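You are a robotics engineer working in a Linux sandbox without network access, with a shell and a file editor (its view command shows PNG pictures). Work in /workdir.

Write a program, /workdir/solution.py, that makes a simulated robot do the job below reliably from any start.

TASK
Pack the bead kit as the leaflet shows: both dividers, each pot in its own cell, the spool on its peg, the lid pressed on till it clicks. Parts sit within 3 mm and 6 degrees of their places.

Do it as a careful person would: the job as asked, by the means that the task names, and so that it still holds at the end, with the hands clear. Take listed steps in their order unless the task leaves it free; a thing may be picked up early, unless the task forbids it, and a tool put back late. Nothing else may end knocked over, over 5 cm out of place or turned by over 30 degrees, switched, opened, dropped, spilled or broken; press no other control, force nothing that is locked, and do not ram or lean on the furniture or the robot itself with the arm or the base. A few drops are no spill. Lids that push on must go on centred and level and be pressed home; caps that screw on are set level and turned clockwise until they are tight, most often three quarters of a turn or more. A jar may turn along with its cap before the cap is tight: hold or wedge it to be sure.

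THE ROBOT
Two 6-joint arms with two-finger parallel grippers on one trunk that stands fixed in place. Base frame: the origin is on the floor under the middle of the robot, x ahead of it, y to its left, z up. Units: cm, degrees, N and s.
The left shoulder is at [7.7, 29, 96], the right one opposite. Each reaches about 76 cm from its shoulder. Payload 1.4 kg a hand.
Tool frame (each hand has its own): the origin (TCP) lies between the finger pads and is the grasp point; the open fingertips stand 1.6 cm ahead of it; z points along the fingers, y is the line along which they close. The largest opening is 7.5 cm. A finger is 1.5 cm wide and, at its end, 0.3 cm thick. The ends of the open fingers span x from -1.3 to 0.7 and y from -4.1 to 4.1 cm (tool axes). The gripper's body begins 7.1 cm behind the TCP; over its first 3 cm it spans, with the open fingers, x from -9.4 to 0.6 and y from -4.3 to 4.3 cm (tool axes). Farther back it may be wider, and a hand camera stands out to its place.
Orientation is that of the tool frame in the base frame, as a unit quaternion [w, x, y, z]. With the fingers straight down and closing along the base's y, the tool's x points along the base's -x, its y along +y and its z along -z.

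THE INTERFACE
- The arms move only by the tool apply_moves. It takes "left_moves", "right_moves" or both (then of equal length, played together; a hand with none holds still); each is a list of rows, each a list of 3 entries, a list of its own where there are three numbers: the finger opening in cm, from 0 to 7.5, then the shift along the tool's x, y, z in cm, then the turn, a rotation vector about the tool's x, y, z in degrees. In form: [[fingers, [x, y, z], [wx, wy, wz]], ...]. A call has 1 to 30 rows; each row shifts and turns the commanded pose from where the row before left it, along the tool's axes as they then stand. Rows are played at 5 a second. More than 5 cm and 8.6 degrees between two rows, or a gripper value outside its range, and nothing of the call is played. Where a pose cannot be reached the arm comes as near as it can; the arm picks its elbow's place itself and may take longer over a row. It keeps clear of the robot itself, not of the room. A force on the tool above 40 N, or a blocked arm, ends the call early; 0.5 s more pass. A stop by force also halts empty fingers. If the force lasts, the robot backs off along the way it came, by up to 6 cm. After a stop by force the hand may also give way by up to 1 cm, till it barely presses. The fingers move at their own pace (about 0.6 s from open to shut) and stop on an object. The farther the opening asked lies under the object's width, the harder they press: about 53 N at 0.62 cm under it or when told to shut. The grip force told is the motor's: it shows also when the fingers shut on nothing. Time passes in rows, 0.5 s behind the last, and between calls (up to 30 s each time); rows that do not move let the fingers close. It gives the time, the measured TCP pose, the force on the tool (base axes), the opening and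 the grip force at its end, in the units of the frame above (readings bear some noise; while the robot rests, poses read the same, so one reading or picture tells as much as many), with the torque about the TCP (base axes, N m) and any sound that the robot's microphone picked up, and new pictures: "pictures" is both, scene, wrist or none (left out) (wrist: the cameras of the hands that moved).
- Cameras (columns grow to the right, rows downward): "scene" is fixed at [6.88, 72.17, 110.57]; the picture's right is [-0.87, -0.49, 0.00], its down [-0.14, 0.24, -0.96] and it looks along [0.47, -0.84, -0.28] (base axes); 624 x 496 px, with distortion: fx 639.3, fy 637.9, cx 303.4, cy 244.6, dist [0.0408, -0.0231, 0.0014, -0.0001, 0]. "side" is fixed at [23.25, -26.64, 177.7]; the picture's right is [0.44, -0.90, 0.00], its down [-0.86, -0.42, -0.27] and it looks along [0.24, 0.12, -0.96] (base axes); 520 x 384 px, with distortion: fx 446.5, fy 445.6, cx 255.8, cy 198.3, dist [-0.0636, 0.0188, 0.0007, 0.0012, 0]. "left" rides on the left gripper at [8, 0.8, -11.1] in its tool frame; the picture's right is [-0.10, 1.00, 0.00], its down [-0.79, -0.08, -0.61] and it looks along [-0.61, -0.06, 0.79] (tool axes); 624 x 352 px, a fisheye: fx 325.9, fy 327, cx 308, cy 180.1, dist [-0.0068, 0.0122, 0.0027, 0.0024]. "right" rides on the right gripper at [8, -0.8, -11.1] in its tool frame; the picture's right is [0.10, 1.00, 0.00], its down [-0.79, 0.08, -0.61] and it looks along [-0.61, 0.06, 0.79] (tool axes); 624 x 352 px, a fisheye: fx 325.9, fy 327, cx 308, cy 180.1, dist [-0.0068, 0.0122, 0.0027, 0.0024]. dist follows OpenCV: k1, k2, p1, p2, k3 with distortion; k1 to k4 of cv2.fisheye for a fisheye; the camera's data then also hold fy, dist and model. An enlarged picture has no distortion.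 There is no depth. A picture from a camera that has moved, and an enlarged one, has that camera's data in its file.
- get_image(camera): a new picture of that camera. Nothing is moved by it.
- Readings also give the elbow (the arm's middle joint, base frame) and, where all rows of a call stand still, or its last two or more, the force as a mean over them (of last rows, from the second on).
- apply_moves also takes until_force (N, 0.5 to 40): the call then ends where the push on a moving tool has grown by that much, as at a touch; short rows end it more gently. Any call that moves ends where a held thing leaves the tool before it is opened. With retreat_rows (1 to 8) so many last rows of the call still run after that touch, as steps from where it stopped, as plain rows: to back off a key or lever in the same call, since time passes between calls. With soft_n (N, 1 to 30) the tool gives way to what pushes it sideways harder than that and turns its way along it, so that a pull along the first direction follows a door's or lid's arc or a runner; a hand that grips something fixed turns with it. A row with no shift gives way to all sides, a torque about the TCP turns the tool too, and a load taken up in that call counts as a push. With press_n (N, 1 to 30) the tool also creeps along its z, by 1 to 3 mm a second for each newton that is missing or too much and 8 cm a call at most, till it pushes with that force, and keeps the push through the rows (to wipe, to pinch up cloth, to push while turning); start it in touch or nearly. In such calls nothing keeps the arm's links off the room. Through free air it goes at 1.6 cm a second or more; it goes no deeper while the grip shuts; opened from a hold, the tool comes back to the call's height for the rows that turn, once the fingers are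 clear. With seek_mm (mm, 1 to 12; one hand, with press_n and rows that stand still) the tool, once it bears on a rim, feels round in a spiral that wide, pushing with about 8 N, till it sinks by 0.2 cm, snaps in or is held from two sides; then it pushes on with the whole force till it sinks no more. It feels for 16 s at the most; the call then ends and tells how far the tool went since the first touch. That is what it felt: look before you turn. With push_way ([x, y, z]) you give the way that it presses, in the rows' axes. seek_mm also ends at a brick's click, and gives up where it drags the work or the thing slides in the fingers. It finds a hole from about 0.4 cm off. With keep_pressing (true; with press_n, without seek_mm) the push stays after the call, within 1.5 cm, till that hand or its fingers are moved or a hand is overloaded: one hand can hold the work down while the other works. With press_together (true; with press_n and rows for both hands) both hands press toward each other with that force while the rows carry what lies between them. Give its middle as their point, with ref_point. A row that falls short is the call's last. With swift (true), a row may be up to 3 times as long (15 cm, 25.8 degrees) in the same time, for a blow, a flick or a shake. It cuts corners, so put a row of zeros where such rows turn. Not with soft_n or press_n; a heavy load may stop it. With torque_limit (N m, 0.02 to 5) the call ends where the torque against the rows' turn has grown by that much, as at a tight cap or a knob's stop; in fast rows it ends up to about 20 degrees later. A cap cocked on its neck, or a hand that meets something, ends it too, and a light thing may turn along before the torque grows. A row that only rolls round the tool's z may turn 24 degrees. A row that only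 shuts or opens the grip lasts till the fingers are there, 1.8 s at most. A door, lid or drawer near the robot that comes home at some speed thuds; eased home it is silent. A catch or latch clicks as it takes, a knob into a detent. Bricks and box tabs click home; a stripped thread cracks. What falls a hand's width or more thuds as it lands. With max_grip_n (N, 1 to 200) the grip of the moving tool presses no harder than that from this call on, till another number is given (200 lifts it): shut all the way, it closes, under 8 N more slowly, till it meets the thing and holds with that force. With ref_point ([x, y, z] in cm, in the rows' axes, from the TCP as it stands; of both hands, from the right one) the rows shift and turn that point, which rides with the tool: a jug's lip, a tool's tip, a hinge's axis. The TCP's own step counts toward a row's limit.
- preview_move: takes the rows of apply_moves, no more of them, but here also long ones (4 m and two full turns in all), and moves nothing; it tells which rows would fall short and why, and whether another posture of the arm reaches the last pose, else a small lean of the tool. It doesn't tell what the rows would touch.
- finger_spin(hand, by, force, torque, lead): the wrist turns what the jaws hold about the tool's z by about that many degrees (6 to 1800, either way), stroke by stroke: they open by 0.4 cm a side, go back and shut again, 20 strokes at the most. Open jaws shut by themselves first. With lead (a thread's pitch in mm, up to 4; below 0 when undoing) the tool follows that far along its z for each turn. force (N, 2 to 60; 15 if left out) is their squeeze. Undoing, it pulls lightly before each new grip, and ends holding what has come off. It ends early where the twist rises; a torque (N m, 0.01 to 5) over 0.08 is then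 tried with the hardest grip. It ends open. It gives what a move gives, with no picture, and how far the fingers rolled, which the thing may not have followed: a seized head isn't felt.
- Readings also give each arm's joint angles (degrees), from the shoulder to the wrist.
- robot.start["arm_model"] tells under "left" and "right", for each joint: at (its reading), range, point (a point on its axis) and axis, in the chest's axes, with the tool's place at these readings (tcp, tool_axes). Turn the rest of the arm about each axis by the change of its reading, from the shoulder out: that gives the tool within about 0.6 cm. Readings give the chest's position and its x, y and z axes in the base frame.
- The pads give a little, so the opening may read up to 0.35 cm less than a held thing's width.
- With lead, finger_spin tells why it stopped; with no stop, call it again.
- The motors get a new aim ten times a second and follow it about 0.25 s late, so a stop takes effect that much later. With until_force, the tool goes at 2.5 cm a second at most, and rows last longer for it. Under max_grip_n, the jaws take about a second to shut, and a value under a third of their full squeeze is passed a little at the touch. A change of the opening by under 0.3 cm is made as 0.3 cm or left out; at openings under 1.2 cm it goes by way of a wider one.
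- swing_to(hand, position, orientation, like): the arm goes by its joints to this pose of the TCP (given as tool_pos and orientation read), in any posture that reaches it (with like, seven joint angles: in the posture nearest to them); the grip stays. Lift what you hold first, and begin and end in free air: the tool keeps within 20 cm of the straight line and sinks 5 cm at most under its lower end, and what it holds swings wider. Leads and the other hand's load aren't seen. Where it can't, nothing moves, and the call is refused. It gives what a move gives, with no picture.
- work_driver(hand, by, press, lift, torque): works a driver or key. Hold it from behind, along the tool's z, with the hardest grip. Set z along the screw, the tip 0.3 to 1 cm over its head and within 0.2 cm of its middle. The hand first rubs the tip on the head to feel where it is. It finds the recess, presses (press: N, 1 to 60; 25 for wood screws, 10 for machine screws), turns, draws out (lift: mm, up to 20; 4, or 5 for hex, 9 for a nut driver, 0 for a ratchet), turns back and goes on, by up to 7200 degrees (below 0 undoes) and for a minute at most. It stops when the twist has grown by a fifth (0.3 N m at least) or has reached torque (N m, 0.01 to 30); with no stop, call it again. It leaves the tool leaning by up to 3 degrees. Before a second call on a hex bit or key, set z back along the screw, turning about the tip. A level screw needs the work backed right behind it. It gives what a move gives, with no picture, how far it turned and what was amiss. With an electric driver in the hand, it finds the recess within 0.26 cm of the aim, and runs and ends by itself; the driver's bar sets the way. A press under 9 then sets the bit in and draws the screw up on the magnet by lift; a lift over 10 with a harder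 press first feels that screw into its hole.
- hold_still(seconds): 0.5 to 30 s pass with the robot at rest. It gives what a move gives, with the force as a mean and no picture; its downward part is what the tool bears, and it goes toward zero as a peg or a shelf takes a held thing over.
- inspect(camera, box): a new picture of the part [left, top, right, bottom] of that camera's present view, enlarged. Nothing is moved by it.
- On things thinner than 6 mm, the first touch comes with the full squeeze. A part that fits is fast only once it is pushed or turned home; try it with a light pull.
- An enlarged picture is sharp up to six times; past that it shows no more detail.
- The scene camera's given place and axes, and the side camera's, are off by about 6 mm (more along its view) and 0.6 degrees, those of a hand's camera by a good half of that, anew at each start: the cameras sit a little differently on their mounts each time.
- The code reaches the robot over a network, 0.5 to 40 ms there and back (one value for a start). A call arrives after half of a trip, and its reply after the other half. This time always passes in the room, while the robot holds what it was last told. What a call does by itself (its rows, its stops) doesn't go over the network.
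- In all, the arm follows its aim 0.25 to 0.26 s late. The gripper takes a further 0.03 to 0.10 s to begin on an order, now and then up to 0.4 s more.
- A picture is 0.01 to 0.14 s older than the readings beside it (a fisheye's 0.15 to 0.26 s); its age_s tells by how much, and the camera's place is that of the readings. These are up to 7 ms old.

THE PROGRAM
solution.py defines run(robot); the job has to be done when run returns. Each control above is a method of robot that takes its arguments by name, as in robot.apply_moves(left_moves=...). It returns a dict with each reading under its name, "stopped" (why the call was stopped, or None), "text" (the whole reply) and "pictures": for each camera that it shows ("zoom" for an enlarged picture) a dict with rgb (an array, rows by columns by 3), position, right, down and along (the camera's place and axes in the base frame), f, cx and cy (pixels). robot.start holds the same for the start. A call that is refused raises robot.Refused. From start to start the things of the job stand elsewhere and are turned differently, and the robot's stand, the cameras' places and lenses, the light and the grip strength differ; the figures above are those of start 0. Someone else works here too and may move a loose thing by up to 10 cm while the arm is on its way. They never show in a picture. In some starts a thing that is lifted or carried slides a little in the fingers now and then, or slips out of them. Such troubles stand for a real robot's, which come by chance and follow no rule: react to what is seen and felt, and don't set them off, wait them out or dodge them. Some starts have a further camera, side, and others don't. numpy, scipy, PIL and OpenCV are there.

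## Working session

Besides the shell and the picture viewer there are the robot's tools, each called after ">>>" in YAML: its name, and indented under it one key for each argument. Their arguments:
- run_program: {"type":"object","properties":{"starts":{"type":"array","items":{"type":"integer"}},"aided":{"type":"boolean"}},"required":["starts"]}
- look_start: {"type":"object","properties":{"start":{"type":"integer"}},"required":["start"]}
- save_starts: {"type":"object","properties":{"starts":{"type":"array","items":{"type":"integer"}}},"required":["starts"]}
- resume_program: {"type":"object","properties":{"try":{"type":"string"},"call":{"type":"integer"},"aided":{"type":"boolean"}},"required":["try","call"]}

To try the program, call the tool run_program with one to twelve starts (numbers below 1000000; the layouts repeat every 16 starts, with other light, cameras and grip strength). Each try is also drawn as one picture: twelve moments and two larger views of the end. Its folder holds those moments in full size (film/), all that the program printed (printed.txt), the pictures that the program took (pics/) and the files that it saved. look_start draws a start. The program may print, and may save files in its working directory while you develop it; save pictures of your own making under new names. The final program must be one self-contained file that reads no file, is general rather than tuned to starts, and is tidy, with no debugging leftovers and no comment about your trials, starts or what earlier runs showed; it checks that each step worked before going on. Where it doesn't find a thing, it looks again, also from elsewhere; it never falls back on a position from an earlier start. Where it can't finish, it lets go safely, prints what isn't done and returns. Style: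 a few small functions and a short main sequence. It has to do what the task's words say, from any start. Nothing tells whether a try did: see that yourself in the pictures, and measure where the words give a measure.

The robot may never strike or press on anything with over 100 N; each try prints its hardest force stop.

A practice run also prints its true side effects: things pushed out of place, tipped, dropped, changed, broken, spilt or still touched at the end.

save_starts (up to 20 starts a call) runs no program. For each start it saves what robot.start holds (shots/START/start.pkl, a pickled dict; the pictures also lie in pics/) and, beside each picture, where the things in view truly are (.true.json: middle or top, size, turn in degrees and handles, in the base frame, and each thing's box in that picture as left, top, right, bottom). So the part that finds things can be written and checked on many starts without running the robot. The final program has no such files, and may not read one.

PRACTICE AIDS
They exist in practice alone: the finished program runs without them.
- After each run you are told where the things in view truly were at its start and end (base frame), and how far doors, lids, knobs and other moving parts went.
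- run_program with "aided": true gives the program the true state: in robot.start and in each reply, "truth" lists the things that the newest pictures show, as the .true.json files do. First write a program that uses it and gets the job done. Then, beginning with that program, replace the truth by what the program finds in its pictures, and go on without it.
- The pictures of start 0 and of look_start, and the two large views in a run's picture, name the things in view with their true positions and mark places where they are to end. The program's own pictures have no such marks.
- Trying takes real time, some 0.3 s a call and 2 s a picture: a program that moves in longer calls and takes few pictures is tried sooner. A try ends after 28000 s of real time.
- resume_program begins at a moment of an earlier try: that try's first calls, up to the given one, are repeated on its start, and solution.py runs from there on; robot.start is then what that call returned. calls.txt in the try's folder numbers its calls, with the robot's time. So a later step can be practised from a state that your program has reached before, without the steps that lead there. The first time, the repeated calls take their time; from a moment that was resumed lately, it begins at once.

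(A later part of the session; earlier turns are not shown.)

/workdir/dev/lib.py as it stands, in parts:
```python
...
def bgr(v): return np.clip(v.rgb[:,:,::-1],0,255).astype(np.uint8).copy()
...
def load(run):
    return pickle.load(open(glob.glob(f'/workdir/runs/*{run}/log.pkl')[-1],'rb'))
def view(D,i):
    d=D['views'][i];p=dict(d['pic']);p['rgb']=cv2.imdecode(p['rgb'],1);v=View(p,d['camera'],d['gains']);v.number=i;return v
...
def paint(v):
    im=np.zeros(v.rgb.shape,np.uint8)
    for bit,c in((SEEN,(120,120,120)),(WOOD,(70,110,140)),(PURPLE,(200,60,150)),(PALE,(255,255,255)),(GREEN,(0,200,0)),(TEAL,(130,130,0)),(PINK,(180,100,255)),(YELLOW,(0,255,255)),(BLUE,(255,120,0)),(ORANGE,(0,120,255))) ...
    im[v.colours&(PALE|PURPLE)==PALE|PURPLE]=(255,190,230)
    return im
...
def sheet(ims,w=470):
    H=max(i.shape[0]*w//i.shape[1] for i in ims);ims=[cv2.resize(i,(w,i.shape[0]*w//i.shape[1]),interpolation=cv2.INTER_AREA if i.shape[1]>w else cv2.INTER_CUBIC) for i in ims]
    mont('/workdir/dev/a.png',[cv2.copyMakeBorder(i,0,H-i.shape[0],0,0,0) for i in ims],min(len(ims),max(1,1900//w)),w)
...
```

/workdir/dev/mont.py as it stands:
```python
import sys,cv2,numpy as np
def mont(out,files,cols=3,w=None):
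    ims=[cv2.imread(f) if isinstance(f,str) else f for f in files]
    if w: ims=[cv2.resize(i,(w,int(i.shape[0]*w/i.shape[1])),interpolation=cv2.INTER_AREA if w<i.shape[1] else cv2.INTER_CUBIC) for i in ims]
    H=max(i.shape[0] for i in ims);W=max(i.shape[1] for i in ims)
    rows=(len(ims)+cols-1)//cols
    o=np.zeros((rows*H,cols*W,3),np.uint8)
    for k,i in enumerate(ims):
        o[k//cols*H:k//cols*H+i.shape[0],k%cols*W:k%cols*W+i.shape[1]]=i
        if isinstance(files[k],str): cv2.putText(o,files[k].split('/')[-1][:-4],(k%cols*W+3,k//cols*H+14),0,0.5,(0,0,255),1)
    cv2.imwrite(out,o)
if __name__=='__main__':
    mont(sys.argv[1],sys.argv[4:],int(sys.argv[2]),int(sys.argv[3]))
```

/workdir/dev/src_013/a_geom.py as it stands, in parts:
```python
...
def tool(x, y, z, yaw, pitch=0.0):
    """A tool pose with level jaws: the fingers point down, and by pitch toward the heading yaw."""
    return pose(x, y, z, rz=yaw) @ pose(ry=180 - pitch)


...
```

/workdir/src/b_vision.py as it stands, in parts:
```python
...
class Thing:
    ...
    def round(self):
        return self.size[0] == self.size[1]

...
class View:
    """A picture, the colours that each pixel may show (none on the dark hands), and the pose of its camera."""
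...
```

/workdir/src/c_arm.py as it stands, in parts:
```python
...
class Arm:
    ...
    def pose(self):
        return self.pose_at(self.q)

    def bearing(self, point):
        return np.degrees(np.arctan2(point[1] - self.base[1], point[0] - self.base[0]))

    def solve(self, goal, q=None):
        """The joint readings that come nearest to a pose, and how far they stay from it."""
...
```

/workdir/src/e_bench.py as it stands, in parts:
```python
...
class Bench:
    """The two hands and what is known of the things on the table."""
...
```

View /workdir/dev/a.png

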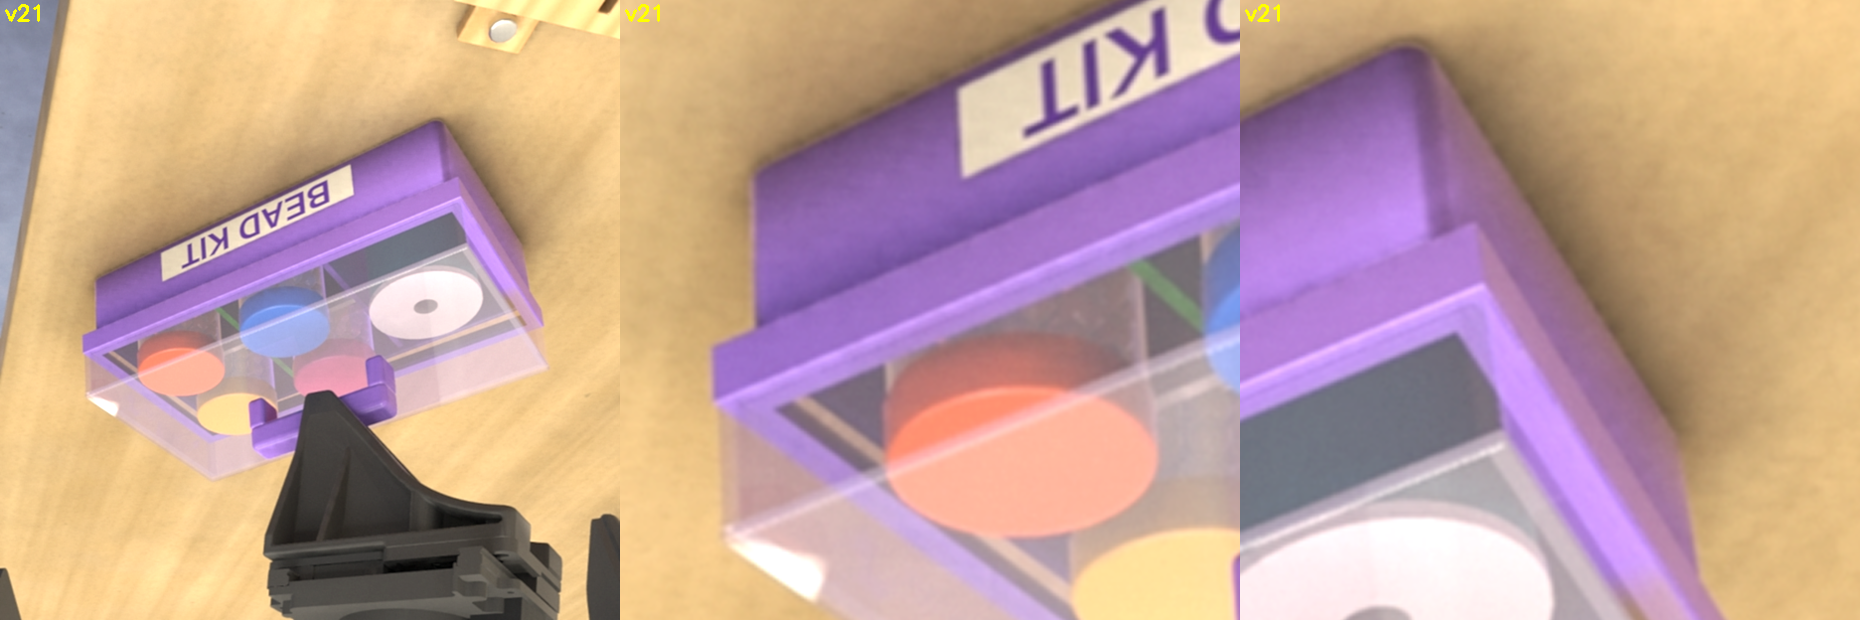

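```bash
cd /workdir/dev; cat > y2.py <<'EOF'
from lib import *
class R: pass
r=R();r.start=pickle.load(open('/workdir/shots/3/start.pkl','rb'));B=Bench(r);h=B.hands[0]
print(h.low,h.high)
T=tool(52,30,94,np.degrees(np.arctan2(-30,-10)),35);print('old B',h.solve(T))
for c in ((42,2),(37,-3),(46,7),(44,-6)):
  for turn in (-80,-65,-50,-25,0,15,30):
    o=[]
    for d,p in ((36,35),(32,25)):
        T=pose(*c,77)@tool(0,0,0,h.bearing(c)+turn,p)@pose(0.26*d-8,0,11.1-0.97*d);q,m=h.solve(T)
        o.append('%s q%s %.1f'%(T[:3,3].round().astype(int),q.round().astype(int),m))
    print(c,turn,*o)
EOF
python3 y2.py
```

```text
[-145.00  -85.00   24.00  -85.00    5.00 -115.00] [ 170.00  115.00  172.00   85.00  175.00  115.00]
old B (array([  -6.93,   71.38,   24.00,   85.00,   58.07, -115.00]), np.float64(12.363020298038421))
(42, 2) -80 [ 49  15  96] q[  12   62   24   85   57 -109] 12.0 [ 46  10  95] q[ 23  45  49  85  65 -95] 2.1
(42, 2) -65 [ 45  16  96] q[ 11  33  68  80  55 -92] 0.0 [ 44  10  95] q[ 23  33  69  74  65 -79] 0.0
(42, 2) -50 [ 41  17  96] q[ 12  17  92  62  56 -73] 0.0 [ 42  11  95] q[ 25  23  83  62  68 -61] 0.0
(42, 2) -25 [ 35  15  96] q[ 20  -4 117  40  67 -37] 0.0 [ 38  10  95] q[ 30  12  98  48  77 -31] 0.0
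(42, 2) 0 [ 30  11  96] q[ 38 -14 126  33  90   0] 0.0 [ 35   7  95] q[  38    8  104   43   90    0] 0.0
(42, 2) 15 [ 28   8  96] q[ 50 -10 123  36 105  22] 0.0 [ 34   5  95] q[  43   10  102   45   98   18] 0.0
(42, 2) 30 [ 27   4  96] q[ 58  -1 113  44 116  45] 0.0 [ 33   3  95] q[  47   14   96   50  106   37] 0.0
(37, -3) -80 [ 46   9  96] q[  21   60   24   85   57 -109] 12.5 [ 42   4  95] q[ 32  44  51  85  65 -96] 1.7
(37, -3) -65 [ 42  11  96] q[ 20  32  69  80  55 -93] 0.0 [ 40   5  95] q[ 32  32  70  73  65 -79] 0.0
(37, -3) -50 [ 39  12  96] q[ 20  16  93  62  56 -74] 0.0 [ 38   6  95] q[ 33  22  84  62  68 -61] 0.0
(37, -3) -25 [ 32  11  96] q[ 28  -5 118  41  67 -38] 0.0 [ 34   5  95] q[ 39  11  99  48  77 -31] 0.0
(37, -3) 0 [ 27   8  96] q[ 47 -15 127  33  90   0] 0.0 [ 31   3  95] q[  47    7  105   43   90    0] 0.0
(37, -3) 15 [ 24   5  96] q[ 59 -11 123  36 105  23] 0.0 [ 30   2  95] q[  52    9  103   45   98   18] 0.0
(37, -3) 30 [ 23   1  96] q[ 68  -2 114  44 116  45] 0.0 [ 29   0  95] q[  56   13   97   50  106   37] 0.0
(46, 7) -80 [ 51  21  96] q[   4   64   24   85   56 -109] 11.5 [ 49  15  95] q[ 15  47  45  85  65 -95] 3.0
(46, 7) -65 [ 47  22  96] q[  3  34  66  81  55 -92] 0.0 [ 47  16  95] q[ 15  34  67  74  65 -78] 0.0
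(46, 7) -50 [ 43  22  96] q[  4  18  90  62  56 -73] 0.0 [ 44  16  95] q[ 17  24  81  62  68 -61] 0.0
(46, 7) -25 [ 37  19  96] q[ 12  -3 116  40  67 -37] 0.0 [ 41  14  95] q[ 22  13  97  48  77 -30] 0.0
(46, 7) 0 [ 33  14  96] q[ 30 -13 125  33  90   0] 0.0 [ 38  11  95] q[  30    9  102   43   90    0] 0.0
(46, 7) 15 [ 32  11  96] q[ 41  -9 122  35 105  22] 0.0 [ 38   9  95] q[  35   11  100   45   98   18] 0.0
(46, 7) 30 [ 31   7  96] q[  50    0  112   43  116   44] 0.0 [ 37   7  95] q[  39   15   95   50  106   37] 0.0
(44, -6) -80 [ 52   6  96] q[  21   76   24   85   56 -105] 20.7 [ 49   1  95] q[ 30  69  24  85  65 -93] 16.6
(44, -6) -65 [ 49   8  96] q[ 20  54  31  85  55 -88] 4.6 [ 47   2  95] q[ 31  58  24  85  66 -76] 4.0
(44, -6) -50 [ 45   9  96] q[ 21  30  73  65  57 -69] 0.0 [ 45   3  95] q[ 32  40  57  70  68 -59] 0.0
(44, -6) -25 [ 39   8  96] q[ 29   9 103  40  69 -34] 0.0 [ 41   2  95] q[ 37  27  78  53  77 -29] 0.0
(44, -6) 0 [ 33   4  96] q[  43    1  113   31   90    0] 0.0 [ 38   0  95] q[ 43  23  85  47  90   0] 0.0
(44, -6) 15 [ 31   1  96] q[  53    4  109   34  104   20] 0.0 [36 -2 95] q[ 48  24  82  49  98  18] 0.0
(44, -6) 30 [30 -3 96] q[  60   13   99   43  115   41] 0.0 [36 -4 95] q[  51   29   75   55  105   35] 0.0
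```

```bash
cd /workdir/dev; cat > y3.py <<'EOF'
from lib import *
ims=[]
for run,i in (('016_start19',0),('013_start19',164),('013_start19',166)):
    D=load(run);v=view(D,i);print(D['calls'][D['views'][i]['call']-1][1]);ims.append(bgr(v))
    p=dict(v.lens);p['rgb']=np.clip((p['rgb']*D['views'][i]['gains']-np.float32([75,62,85]))/0.7,0,255);w=View(p,v.camera,np.ones(3,np.float32));ims.append(paint(w))
sheet(ims[::2]+ims[1::2],620)
EOF
python3 y3.py
```

```text
{'camera': 'right', 'box': [120, 0, 530, 284]}
{'camera': 'right', 'box': [115, 0, 542, 289]}
{'camera': 'right', 'box': [115, 0, 542, 289]}
```

View /workdir/dev/a.png

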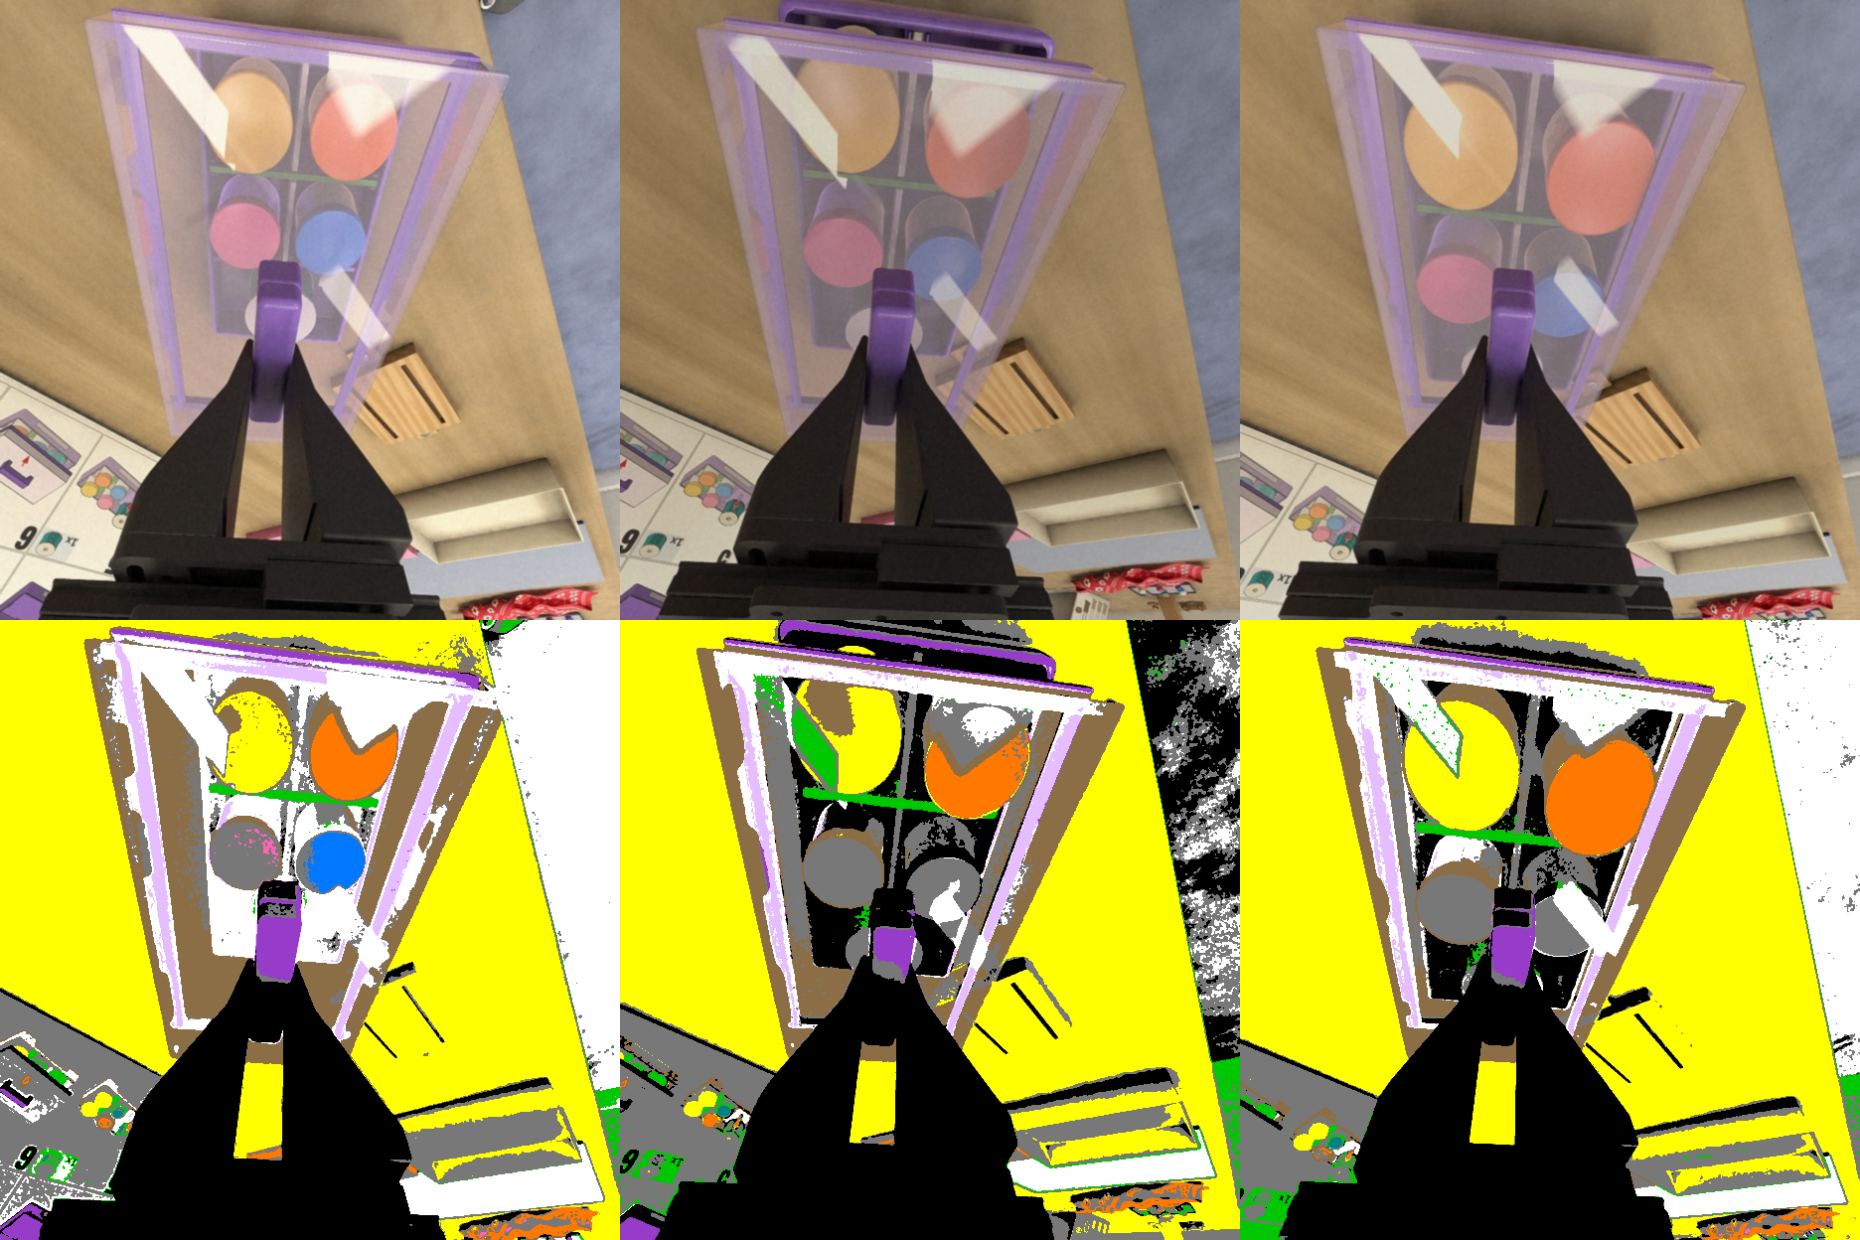

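```bash
cd /workdir && wc -l src/*.py dev/debug.py && cat src/a_geom.py src/b_vision.py
```

```text
   60 src/a_geom.py
  211 src/b_vision.py
  181 src/c_arm.py
  137 src/d_hand.py
  175 src/e_bench.py
  150 src/f_move.py
  134 src/g_job.py
  117 dev/debug.py
 1165 total
"""Packs the bead kit: long divider, short divider, four pots, spool, lid.

Lengths are in cm and angles in degrees. A pose is a 4 x 4 matrix. A thing's own frame lies in the
middle of its underside; the case's x runs from the peg to the pots.
"""
from dataclasses import dataclass

import cv2
import numpy as np
from numpy.linalg import inv, norm
from scipy.optimize import least_squares


class Trouble(Exception):
    """A step did not work."""


# ---------------------------------------------------------------- geometry

def pose(x=0.0, y=0.0, z=0.0, rx=0.0, ry=0.0, rz=0.0):
    """The pose with this shift and rotation vector."""
    T = np.eye(4)
    T[:3, :3] = cv2.Rodrigues(np.radians([rx, ry, rz], dtype=float))[0]
    T[:3, 3] = x, y, z
    return T


def six(T):
    """Shift and rotation vector of a pose."""
    R = T[:3, :3]
    sine = np.array([R[2, 1] - R[1, 2], R[0, 2] - R[2, 0], R[1, 0] - R[0, 1]]) / 2
    angle = np.arctan2(norm(sine), (np.trace(R) - 1) / 2)
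    turn = sine * angle / max(norm(sine), 1e-12) if angle < 3 else cv2.Rodrigues(R.copy())[0].ravel()
    return np.r_[T[:3, 3], np.degrees(turn)]


def place(T, points):
    return np.asarray(points) @ T[:3, :3].T + T[:3, 3]


def yaw_of(T):
    return np.degrees(np.arctan2(T[1, 0], T[0, 0]))


def wrap(angle, period=360):
    return (angle + period / 2) % period - period / 2


def tool(x, y, z, yaw, pitch=0.0):
    """A tool pose with level jaws: the fingers point down, and by pitch toward the heading yaw."""
    return pose(x, y, z, rz=yaw) @ pose(ry=180 - pitch)


def prism(length, width, bottom, top, radius=0.01, x=0.0):
    """Corner points of an upright box with rounded sides; a cylinder if the radius is half the width."""
    count = 3 + int(4 * radius)
    angle = np.radians(np.concatenate([np.linspace(a, a + 90, count) for a in (0, 90, 180, 270)]))
    corner = np.repeat([[1, 1], [-1, 1], [-1, -1], [1, -1]], count, axis=0)
    xy = corner * [length / 2 - radius, width / 2 - radius] + radius * np.c_[np.cos(angle), np.sin(angle)]
    return np.vstack([np.c_[xy + [x, 0], np.full(len(xy), z)] for z in (bottom, top)])


# ---------------------------------------------------------------- the kit

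TABLE, FLOOR, RIM = 74.0, 0.4, 3.0  # the heights of the table, and of the case's floor and rim above it
WOOD_RGB = (180, 150, 105)
SEEN, WOOD, PURPLE, PALE, GREEN, TEAL, PINK, YELLOW, BLUE, ORANGE = (1 << bit for bit in range(10))
CONTENTS = GREEN | TEAL | PINK | YELLOW | BLUE | ORANGE
COLOURS = [  # the ranges of hue, saturation and brightness
    (WOOD, 20, 48, 0.27, 0.66, 55, 999), (PALE, 0, 360, 0, 0.26, 90, 999),
    (PURPLE, 254, 300, 0.14, 1, 55, 999), (PURPLE, -60, 16, 0.14, 0.36, 70, 160),
    (GREEN, 70, 142, 0.25, 1, 55, 999), (TEAL, 150, 188, 0.4, 1, 45, 999),
    (PINK, -26, -2, 0.47, 1, 60, 999), (PINK, -32, 2, 0.3, 1, 180, 999),
    (YELLOW, 31, 66, 0.63, 1, 60, 999), (YELLOW, 42, 66, 0.52, 1, 180, 999),
    (BLUE, 194, 222, 0.48, 1, 55, 999), (BLUE, 194, 222, 0.36, 1, 170, 999),
    (ORANGE, 5, 29, 0.62, 1, 60, 999), (ORANGE, 14, 29, 0.5, 1, 190, 999)]


@dataclass(eq=False)
class Thing:
    name: str
    size: tuple  # length, width, height
    faces: list  # for the search: (colours, length, width, height) of level faces; round if as long as wide
    shapes: list  # for the fit: (own colours, background colours, corner points) of convex parts
    grips: list  # where the finger pads may take it: (x, y, z, yaw, width)
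    seat: np.ndarray = None  # its pose in the case
    pose: np.ndarray = None  # where it was last seen
    foot: float = 0.0  # how high above the table it stands

    @property
    def round(self):
        return self.size[0] == self.size[1]

    def turned(self, T):
        """The poses in which it looks the same as at T."""
        return [T @ pose(rz=turn) for turn in range(0, 360, 15 if self.round else 360 if self.name == 'case' else 180)]


def divider(name, length, colour, yaw, off_centre):
    body = np.vstack([prism(length, 0.3, 0.23, 2.4), prism(length - 0.4, 0.12, 0, 0)])
    return Thing(name, (length, 0.3, 2.4), [(colour, length, 0.3, 2.3)],
                 [(colour, SEEN, body), (colour, SEEN, prism(length, 0.3, 2.4, 2.4))], [(-off_centre, 0, 1.85, 0, 0.3)], pose(3, 0, FLOOR, rz=yaw), foot=0.6)


def pot(name, colour, x, y):
    cap = np.vstack([prism(3.78, 3.78, 3.28, 4.1, 1.89), prism(3.58, 3.58, 4.2, 4.2, 1.79)])
    return Thing(name, (3.8, 3.8, 4.2), [(colour, 3.8, 3.8, 4.2), (colour, 3.8, 3.8, 3.4)], [(colour, SEEN, cap)],
                 [(0, 0, 3.85, 0, 3.8)], pose(3 + 2.57 * x, 2.22 * y, FLOOR))


def make_kit():
    case = Thing('case', (16.6, 9.4, RIM), [(PURPLE | CONTENTS, 16.6, 9.4, z) for z in (0.1, RIM)],
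                 [(PURPLE, WOOD, np.vstack([prism(16.6, 9.4, 0.1, 2.9, 0.3), prism(16.4, 9.2, 0, RIM, 0.2)])),
                  (PURPLE, PURPLE, prism(0.3, 8.2, 2.8, 2.8, x=-2.15))],
                 [(0, y, 2.2, yaw, 0.3) for y in (-4.55, 4.55) for yaw in (0, 180)]
                 + [(-2.15, y, 2, yaw, 0.3) for y in (-1.5, 1.5) for yaw in (90, 270)])
    dividers = [divider('long divider', 9.9, PALE, 0, 0), divider('short divider', 8.7, GREEN, 90, -1.3)]
    pots = [pot('pink pot', PINK, -1, 1), pot('yellow pot', YELLOW, 1, 1),
            pot('blue pot', BLUE, -1, -1), pot('orange pot', ORANGE, 1, -1)]
    spool = Thing('spool', (4.6, 4.6, 4), [(PALE, 4.6, 4.6, 4), (TEAL | PALE, 4.4, 4.4, 2), (TEAL, 4.4, 4.4, 0.4)],
                  [(PALE, SEEN, prism(4.6, 4.6, 3.78, 4, 2.3)), (PALE | TEAL, SEEN, prism(4.6, 4.6, 0, 4, 2.3))],
                  [(0, 0, 3.7, 0, 4.6)], pose(-5.15, 0, FLOOR))
    lid = Thing('lid', (17.2, 10, 5.4), [(PURPLE | PALE, 17.2, 10, 0.4), (PURPLE | PALE, 17.2, 10, 3), (PURPLE, 6.2, 1.25, 5.1)],
                [(PURPLE | PALE, WOOD, prism(17.2, 10, 0, 3, 0.05)), (SEEN, SEEN, prism(17.2, 10, 0.85, 0.85, 0.05)),
                 (PURPLE, SEEN, prism(6.2, 1.25, 4.55, 5.35, 0.15))],
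                [(0, 0, 4.7, 0, 1.25), (0, 0, 4.7, 90, 6.2)], pose(z=2.2))
    return case, dividers, pots, spool, lid


# ---------------------------------------------------------------- pictures

def white_balance(rgb):
    """The gains that give the table top its standard colour."""
    hue, saturation, value = cv2.split(cv2.cvtColor(np.float32(rgb), cv2.COLOR_RGB2HSV))
    wood = (abs(hue - 36) < 19) & (abs(saturation - 0.45) < 0.22) & (value > 70)
    return np.float32(WOOD_RGB / np.median(rgb[wood], axis=0))


def project(lens, points):
    """Pixels of points that are given in the camera's frame."""
    off_axis = norm(points[..., :2], axis=-1, keepdims=True) + 1e-9
    angle = np.arctan2(off_axis, points[..., 2:])
    if lens.get('model') == 'fisheye':
        radius = angle * np.polyval([*lens['dist'][::-1], 1], angle ** 2)
    else:
        radius = np.tan(np.minimum(angle, 1.55))
    return points[..., :2] / off_axis * radius * [lens['f'], lens.get('fy', lens['f'])] + [lens['cx'], lens['cy']]


class View:
    """A picture, the colours that each pixel may show (none on the dark hands), and the pose of its camera."""

    def __init__(self, picture, camera, gains):
        self.lens, self.camera = picture, camera
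        self.rgb = cv2.GaussianBlur(np.float32(picture['rgb']) * gains, (0, 0), 0.7)
        hue, saturation, value = cv2.split(cv2.cvtColor(self.rgb, cv2.COLOR_RGB2HSV))
        self.colours = np.full(hue.shape, SEEN, np.uint16)
        for colour, first, last, pale, deep, dim, bright in COLOURS:
            self.colours[((hue - first) % 360 < last - first) & (saturation >= pale) & (saturation <= deep)
                         & (value > dim) & (value < bright)] |= colour
        self.colours[(value < 85) & (value * saturation < 30) & (self.colours & PURPLE == 0)] = 0

    def pixels(self, points):
        return project(self.lens, place(inv(self.camera), points))

    def scale(self, T):
        """Pixels to a centimetre at a pose."""
        return self.lens['f'] / norm(T[:3, 3] - self.camera[:3, 3])

    def shows(self, pixels, colours):
        return cv2.remap(self.colours, np.float32(pixels), None, cv2.INTER_NEAREST) & colours > 0


def evidence(views, colours, xs, ys, z):
    """A map of a level plane: 1 where it shows these colours, -1 where it doesn't, -0.5 where it is hidden."""
    points = np.stack(np.broadcast_arrays(xs, ys[:, None], z), axis=-1)
    hits, seen = np.sum([[view.shows(view.pixels(points), bits) for bits in (colours, SEEN)] for view in views], axis=0)
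    return np.float32(np.where(seen, 2 * hits / np.maximum(seen, 1) - 1, -0.5))


def template(length, width, yaw, cell):
    """Weights that favour a face and count against what lies around it."""
    steps = cell * np.arange(-int((np.hypot(length, width) / 2 + 1.5) / cell), 0.5)
    steps = np.r_[steps, -steps[-2::-1]]
    x, y, _ = np.moveaxis(place(pose(rz=-yaw), np.stack(np.broadcast_arrays(steps, steps[:, None], 0), axis=-1)), -1, 0)
    beyond = np.hypot(x, y) - length / 2 if length == width else np.maximum(abs(x) - length / 2, abs(y) - width / 2)
    inside, border = beyond < 0.05, (beyond > 0.2) & (beyond < 1.2)
    return np.float32(inside / inside.sum() - border / border.sum()) / 2


def search(views, thing, centre, span, yaws=range(0, 180, 3), taken=None):
    """The likeliest upright pose of a thing within span of a point and off a taken one, and its score from 0 to 1."""
    cell, border = 0.2, thing.size[0] / 2 + 2
    xs, ys = (c + np.arange(-s - border, s + border, cell) for c, s in zip(centre, np.broadcast_to(span, 2)))
    maps = [(evidence(views, colours, xs, ys, centre[2] + height), size) for colours, *size, height in thing.faces]
    best, cut = (None, -1.0), int(border / cell)
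    free = 1 if taken is None else norm(np.broadcast_arrays(xs - taken[0], ys[:, None] - taken[1]), axis=0) > 8
    for yaw in [0] if thing.round else yaws:
        scores = np.mean([cv2.filter2D(picture, -1, template(*size, yaw, cell)) for picture, size in maps], axis=0)
        _, score, _, (column, row) = cv2.minMaxLoc((scores * free)[cut:-cut, cut:-cut])
        if score > best[1]:
            best = pose(xs[column + cut], ys[row + cut], centre[2], rz=yaw), score
    return best


def outline(view, T, corners):
    """Points along the outline of a convex part, with their outward directions in the picture."""
    pixels = view.pixels(place(T, corners))
    hull = cv2.convexHull(np.float32(pixels), returnPoints=False).ravel()
    points, normals = [], []
    for a, b in zip(hull, np.roll(hull, -1)):
        dx, dy = pixels[b] - pixels[a]
        count = int(min(150, np.hypot(dx, dy) / 4 + 0.8))
        points += [corners[a] + (k + 0.5) / count * (corners[b] - corners[a]) for k in range(count)]
        normals += [np.array([dy, -dx]) / (np.hypot(dx, dy) + 1e-9)] * count
    return np.array(points), np.array(normals)


def find_edges(view, pixels, normals, reach, own, background):
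    """How far out along each normal the own colours end (nan: nowhere); before the same colour, a lit face."""
    steps = np.arange(-reach - 4, reach + 4.1, 0.5)
    lines = np.float32(pixels[:, None] + normals[:, None] * steps[:, None])
    rgb = cv2.remap(view.rgb, lines, None, cv2.INTER_LINEAR)
    change, inside, outside = rgb[:, 7:-9] - rgb[:, 9:-7], view.shows(lines, own), view.shows(lines, background)
    contrast, outside = (change.mean(axis=-1), outside) if own == background else (norm(change, axis=-1), outside & ~inside)
    score = contrast * (inside[:, 3:-13] & inside[:, 5:-11] & outside[:, 12:-4] & outside[:, 16:])
    rows, best = np.arange(len(pixels))[:, None], score.argmax(axis=1)[:, None]
    near = np.clip(best + np.arange(-2, 3), 0, score.shape[1] - 1)
    weight = contrast[rows, near] - contrast[rows, near].min(axis=1, keepdims=True) + 1e-6
    return np.where(score.max(axis=1) > 6, (weight * steps[8:-8][near]).sum(axis=1) / weight.sum(axis=1), np.nan)


def edges_near(view, thing, T, reach, lowest):
    """Points of the thing's outline, their outward directions, the edges that the picture has near them,
    and how many points are in plain view."""
    found = []
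    for own, background, corners in thing.shapes:
        if own != background or reach < 0.3:
            points, normals = outline(view, T, corners)
            pixels = view.pixels(place(T, points))
            out = find_edges(view, pixels, normals, reach * view.scale(T), own, background)
            plain = view.shows(pixels[:, None] + normals[:, None] * [[-2], [4]], own | background).all(axis=1)
            found.append((points, normals, pixels + normals * out[:, None], plain))
    points, normals, edges, plain = map(np.concatenate, zip(*found))
    useful = place(T, points)[:, 2] > lowest
    good = useful & np.isfinite(edges[:, 0])
    return points[good], normals[good], edges[good], np.sum(useful & plain | good)


def refine(views, thing, guess, slack, reach=0.8, lowest=0):
    """Fits the thing's outlines above the lowest height to the pictures, within slack (six numbers, own axes) of a guess.

    Returns the pose and the share of the visible outline that the pictures bear out.
    """
    def misses(shift):
        T = guess @ pose(*shift)
        return np.concatenate([((view.pixels(place(T, points)) - edges) * normals).sum(axis=1) / view.scale(guess)
                               for view, (points, normals, edges, _) in zip(views, found)]) / (reach / 3)

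    shift = np.zeros(6)
    for reach in np.geomspace(reach, max(0.06, 2 / views[0].scale(guess)), 9):
        found = [edges_near(view, thing, guess @ pose(*shift), reach, lowest) for view in views]
        if len(misses(shift)) < 12:
            return guess, 0.0
        for _ in range(3):
            miss = misses(shift)
            slope = np.transpose([(misses(shift + step) - miss) / 0.01 for step in 0.01 * np.eye(6)])
            weighted = slope.T * 30 * len(views) / len(miss) / (1 + miss ** 2)
            shift = shift - np.linalg.solve(weighted @ slope + np.diag(1 / np.square(slack)),
                                            weighted @ miss + shift / np.square(slack))
    return guess @ pose(*shift), np.sum(abs(misses(shift)) < 2) / max(40, sum(count for *_, count in found))
```

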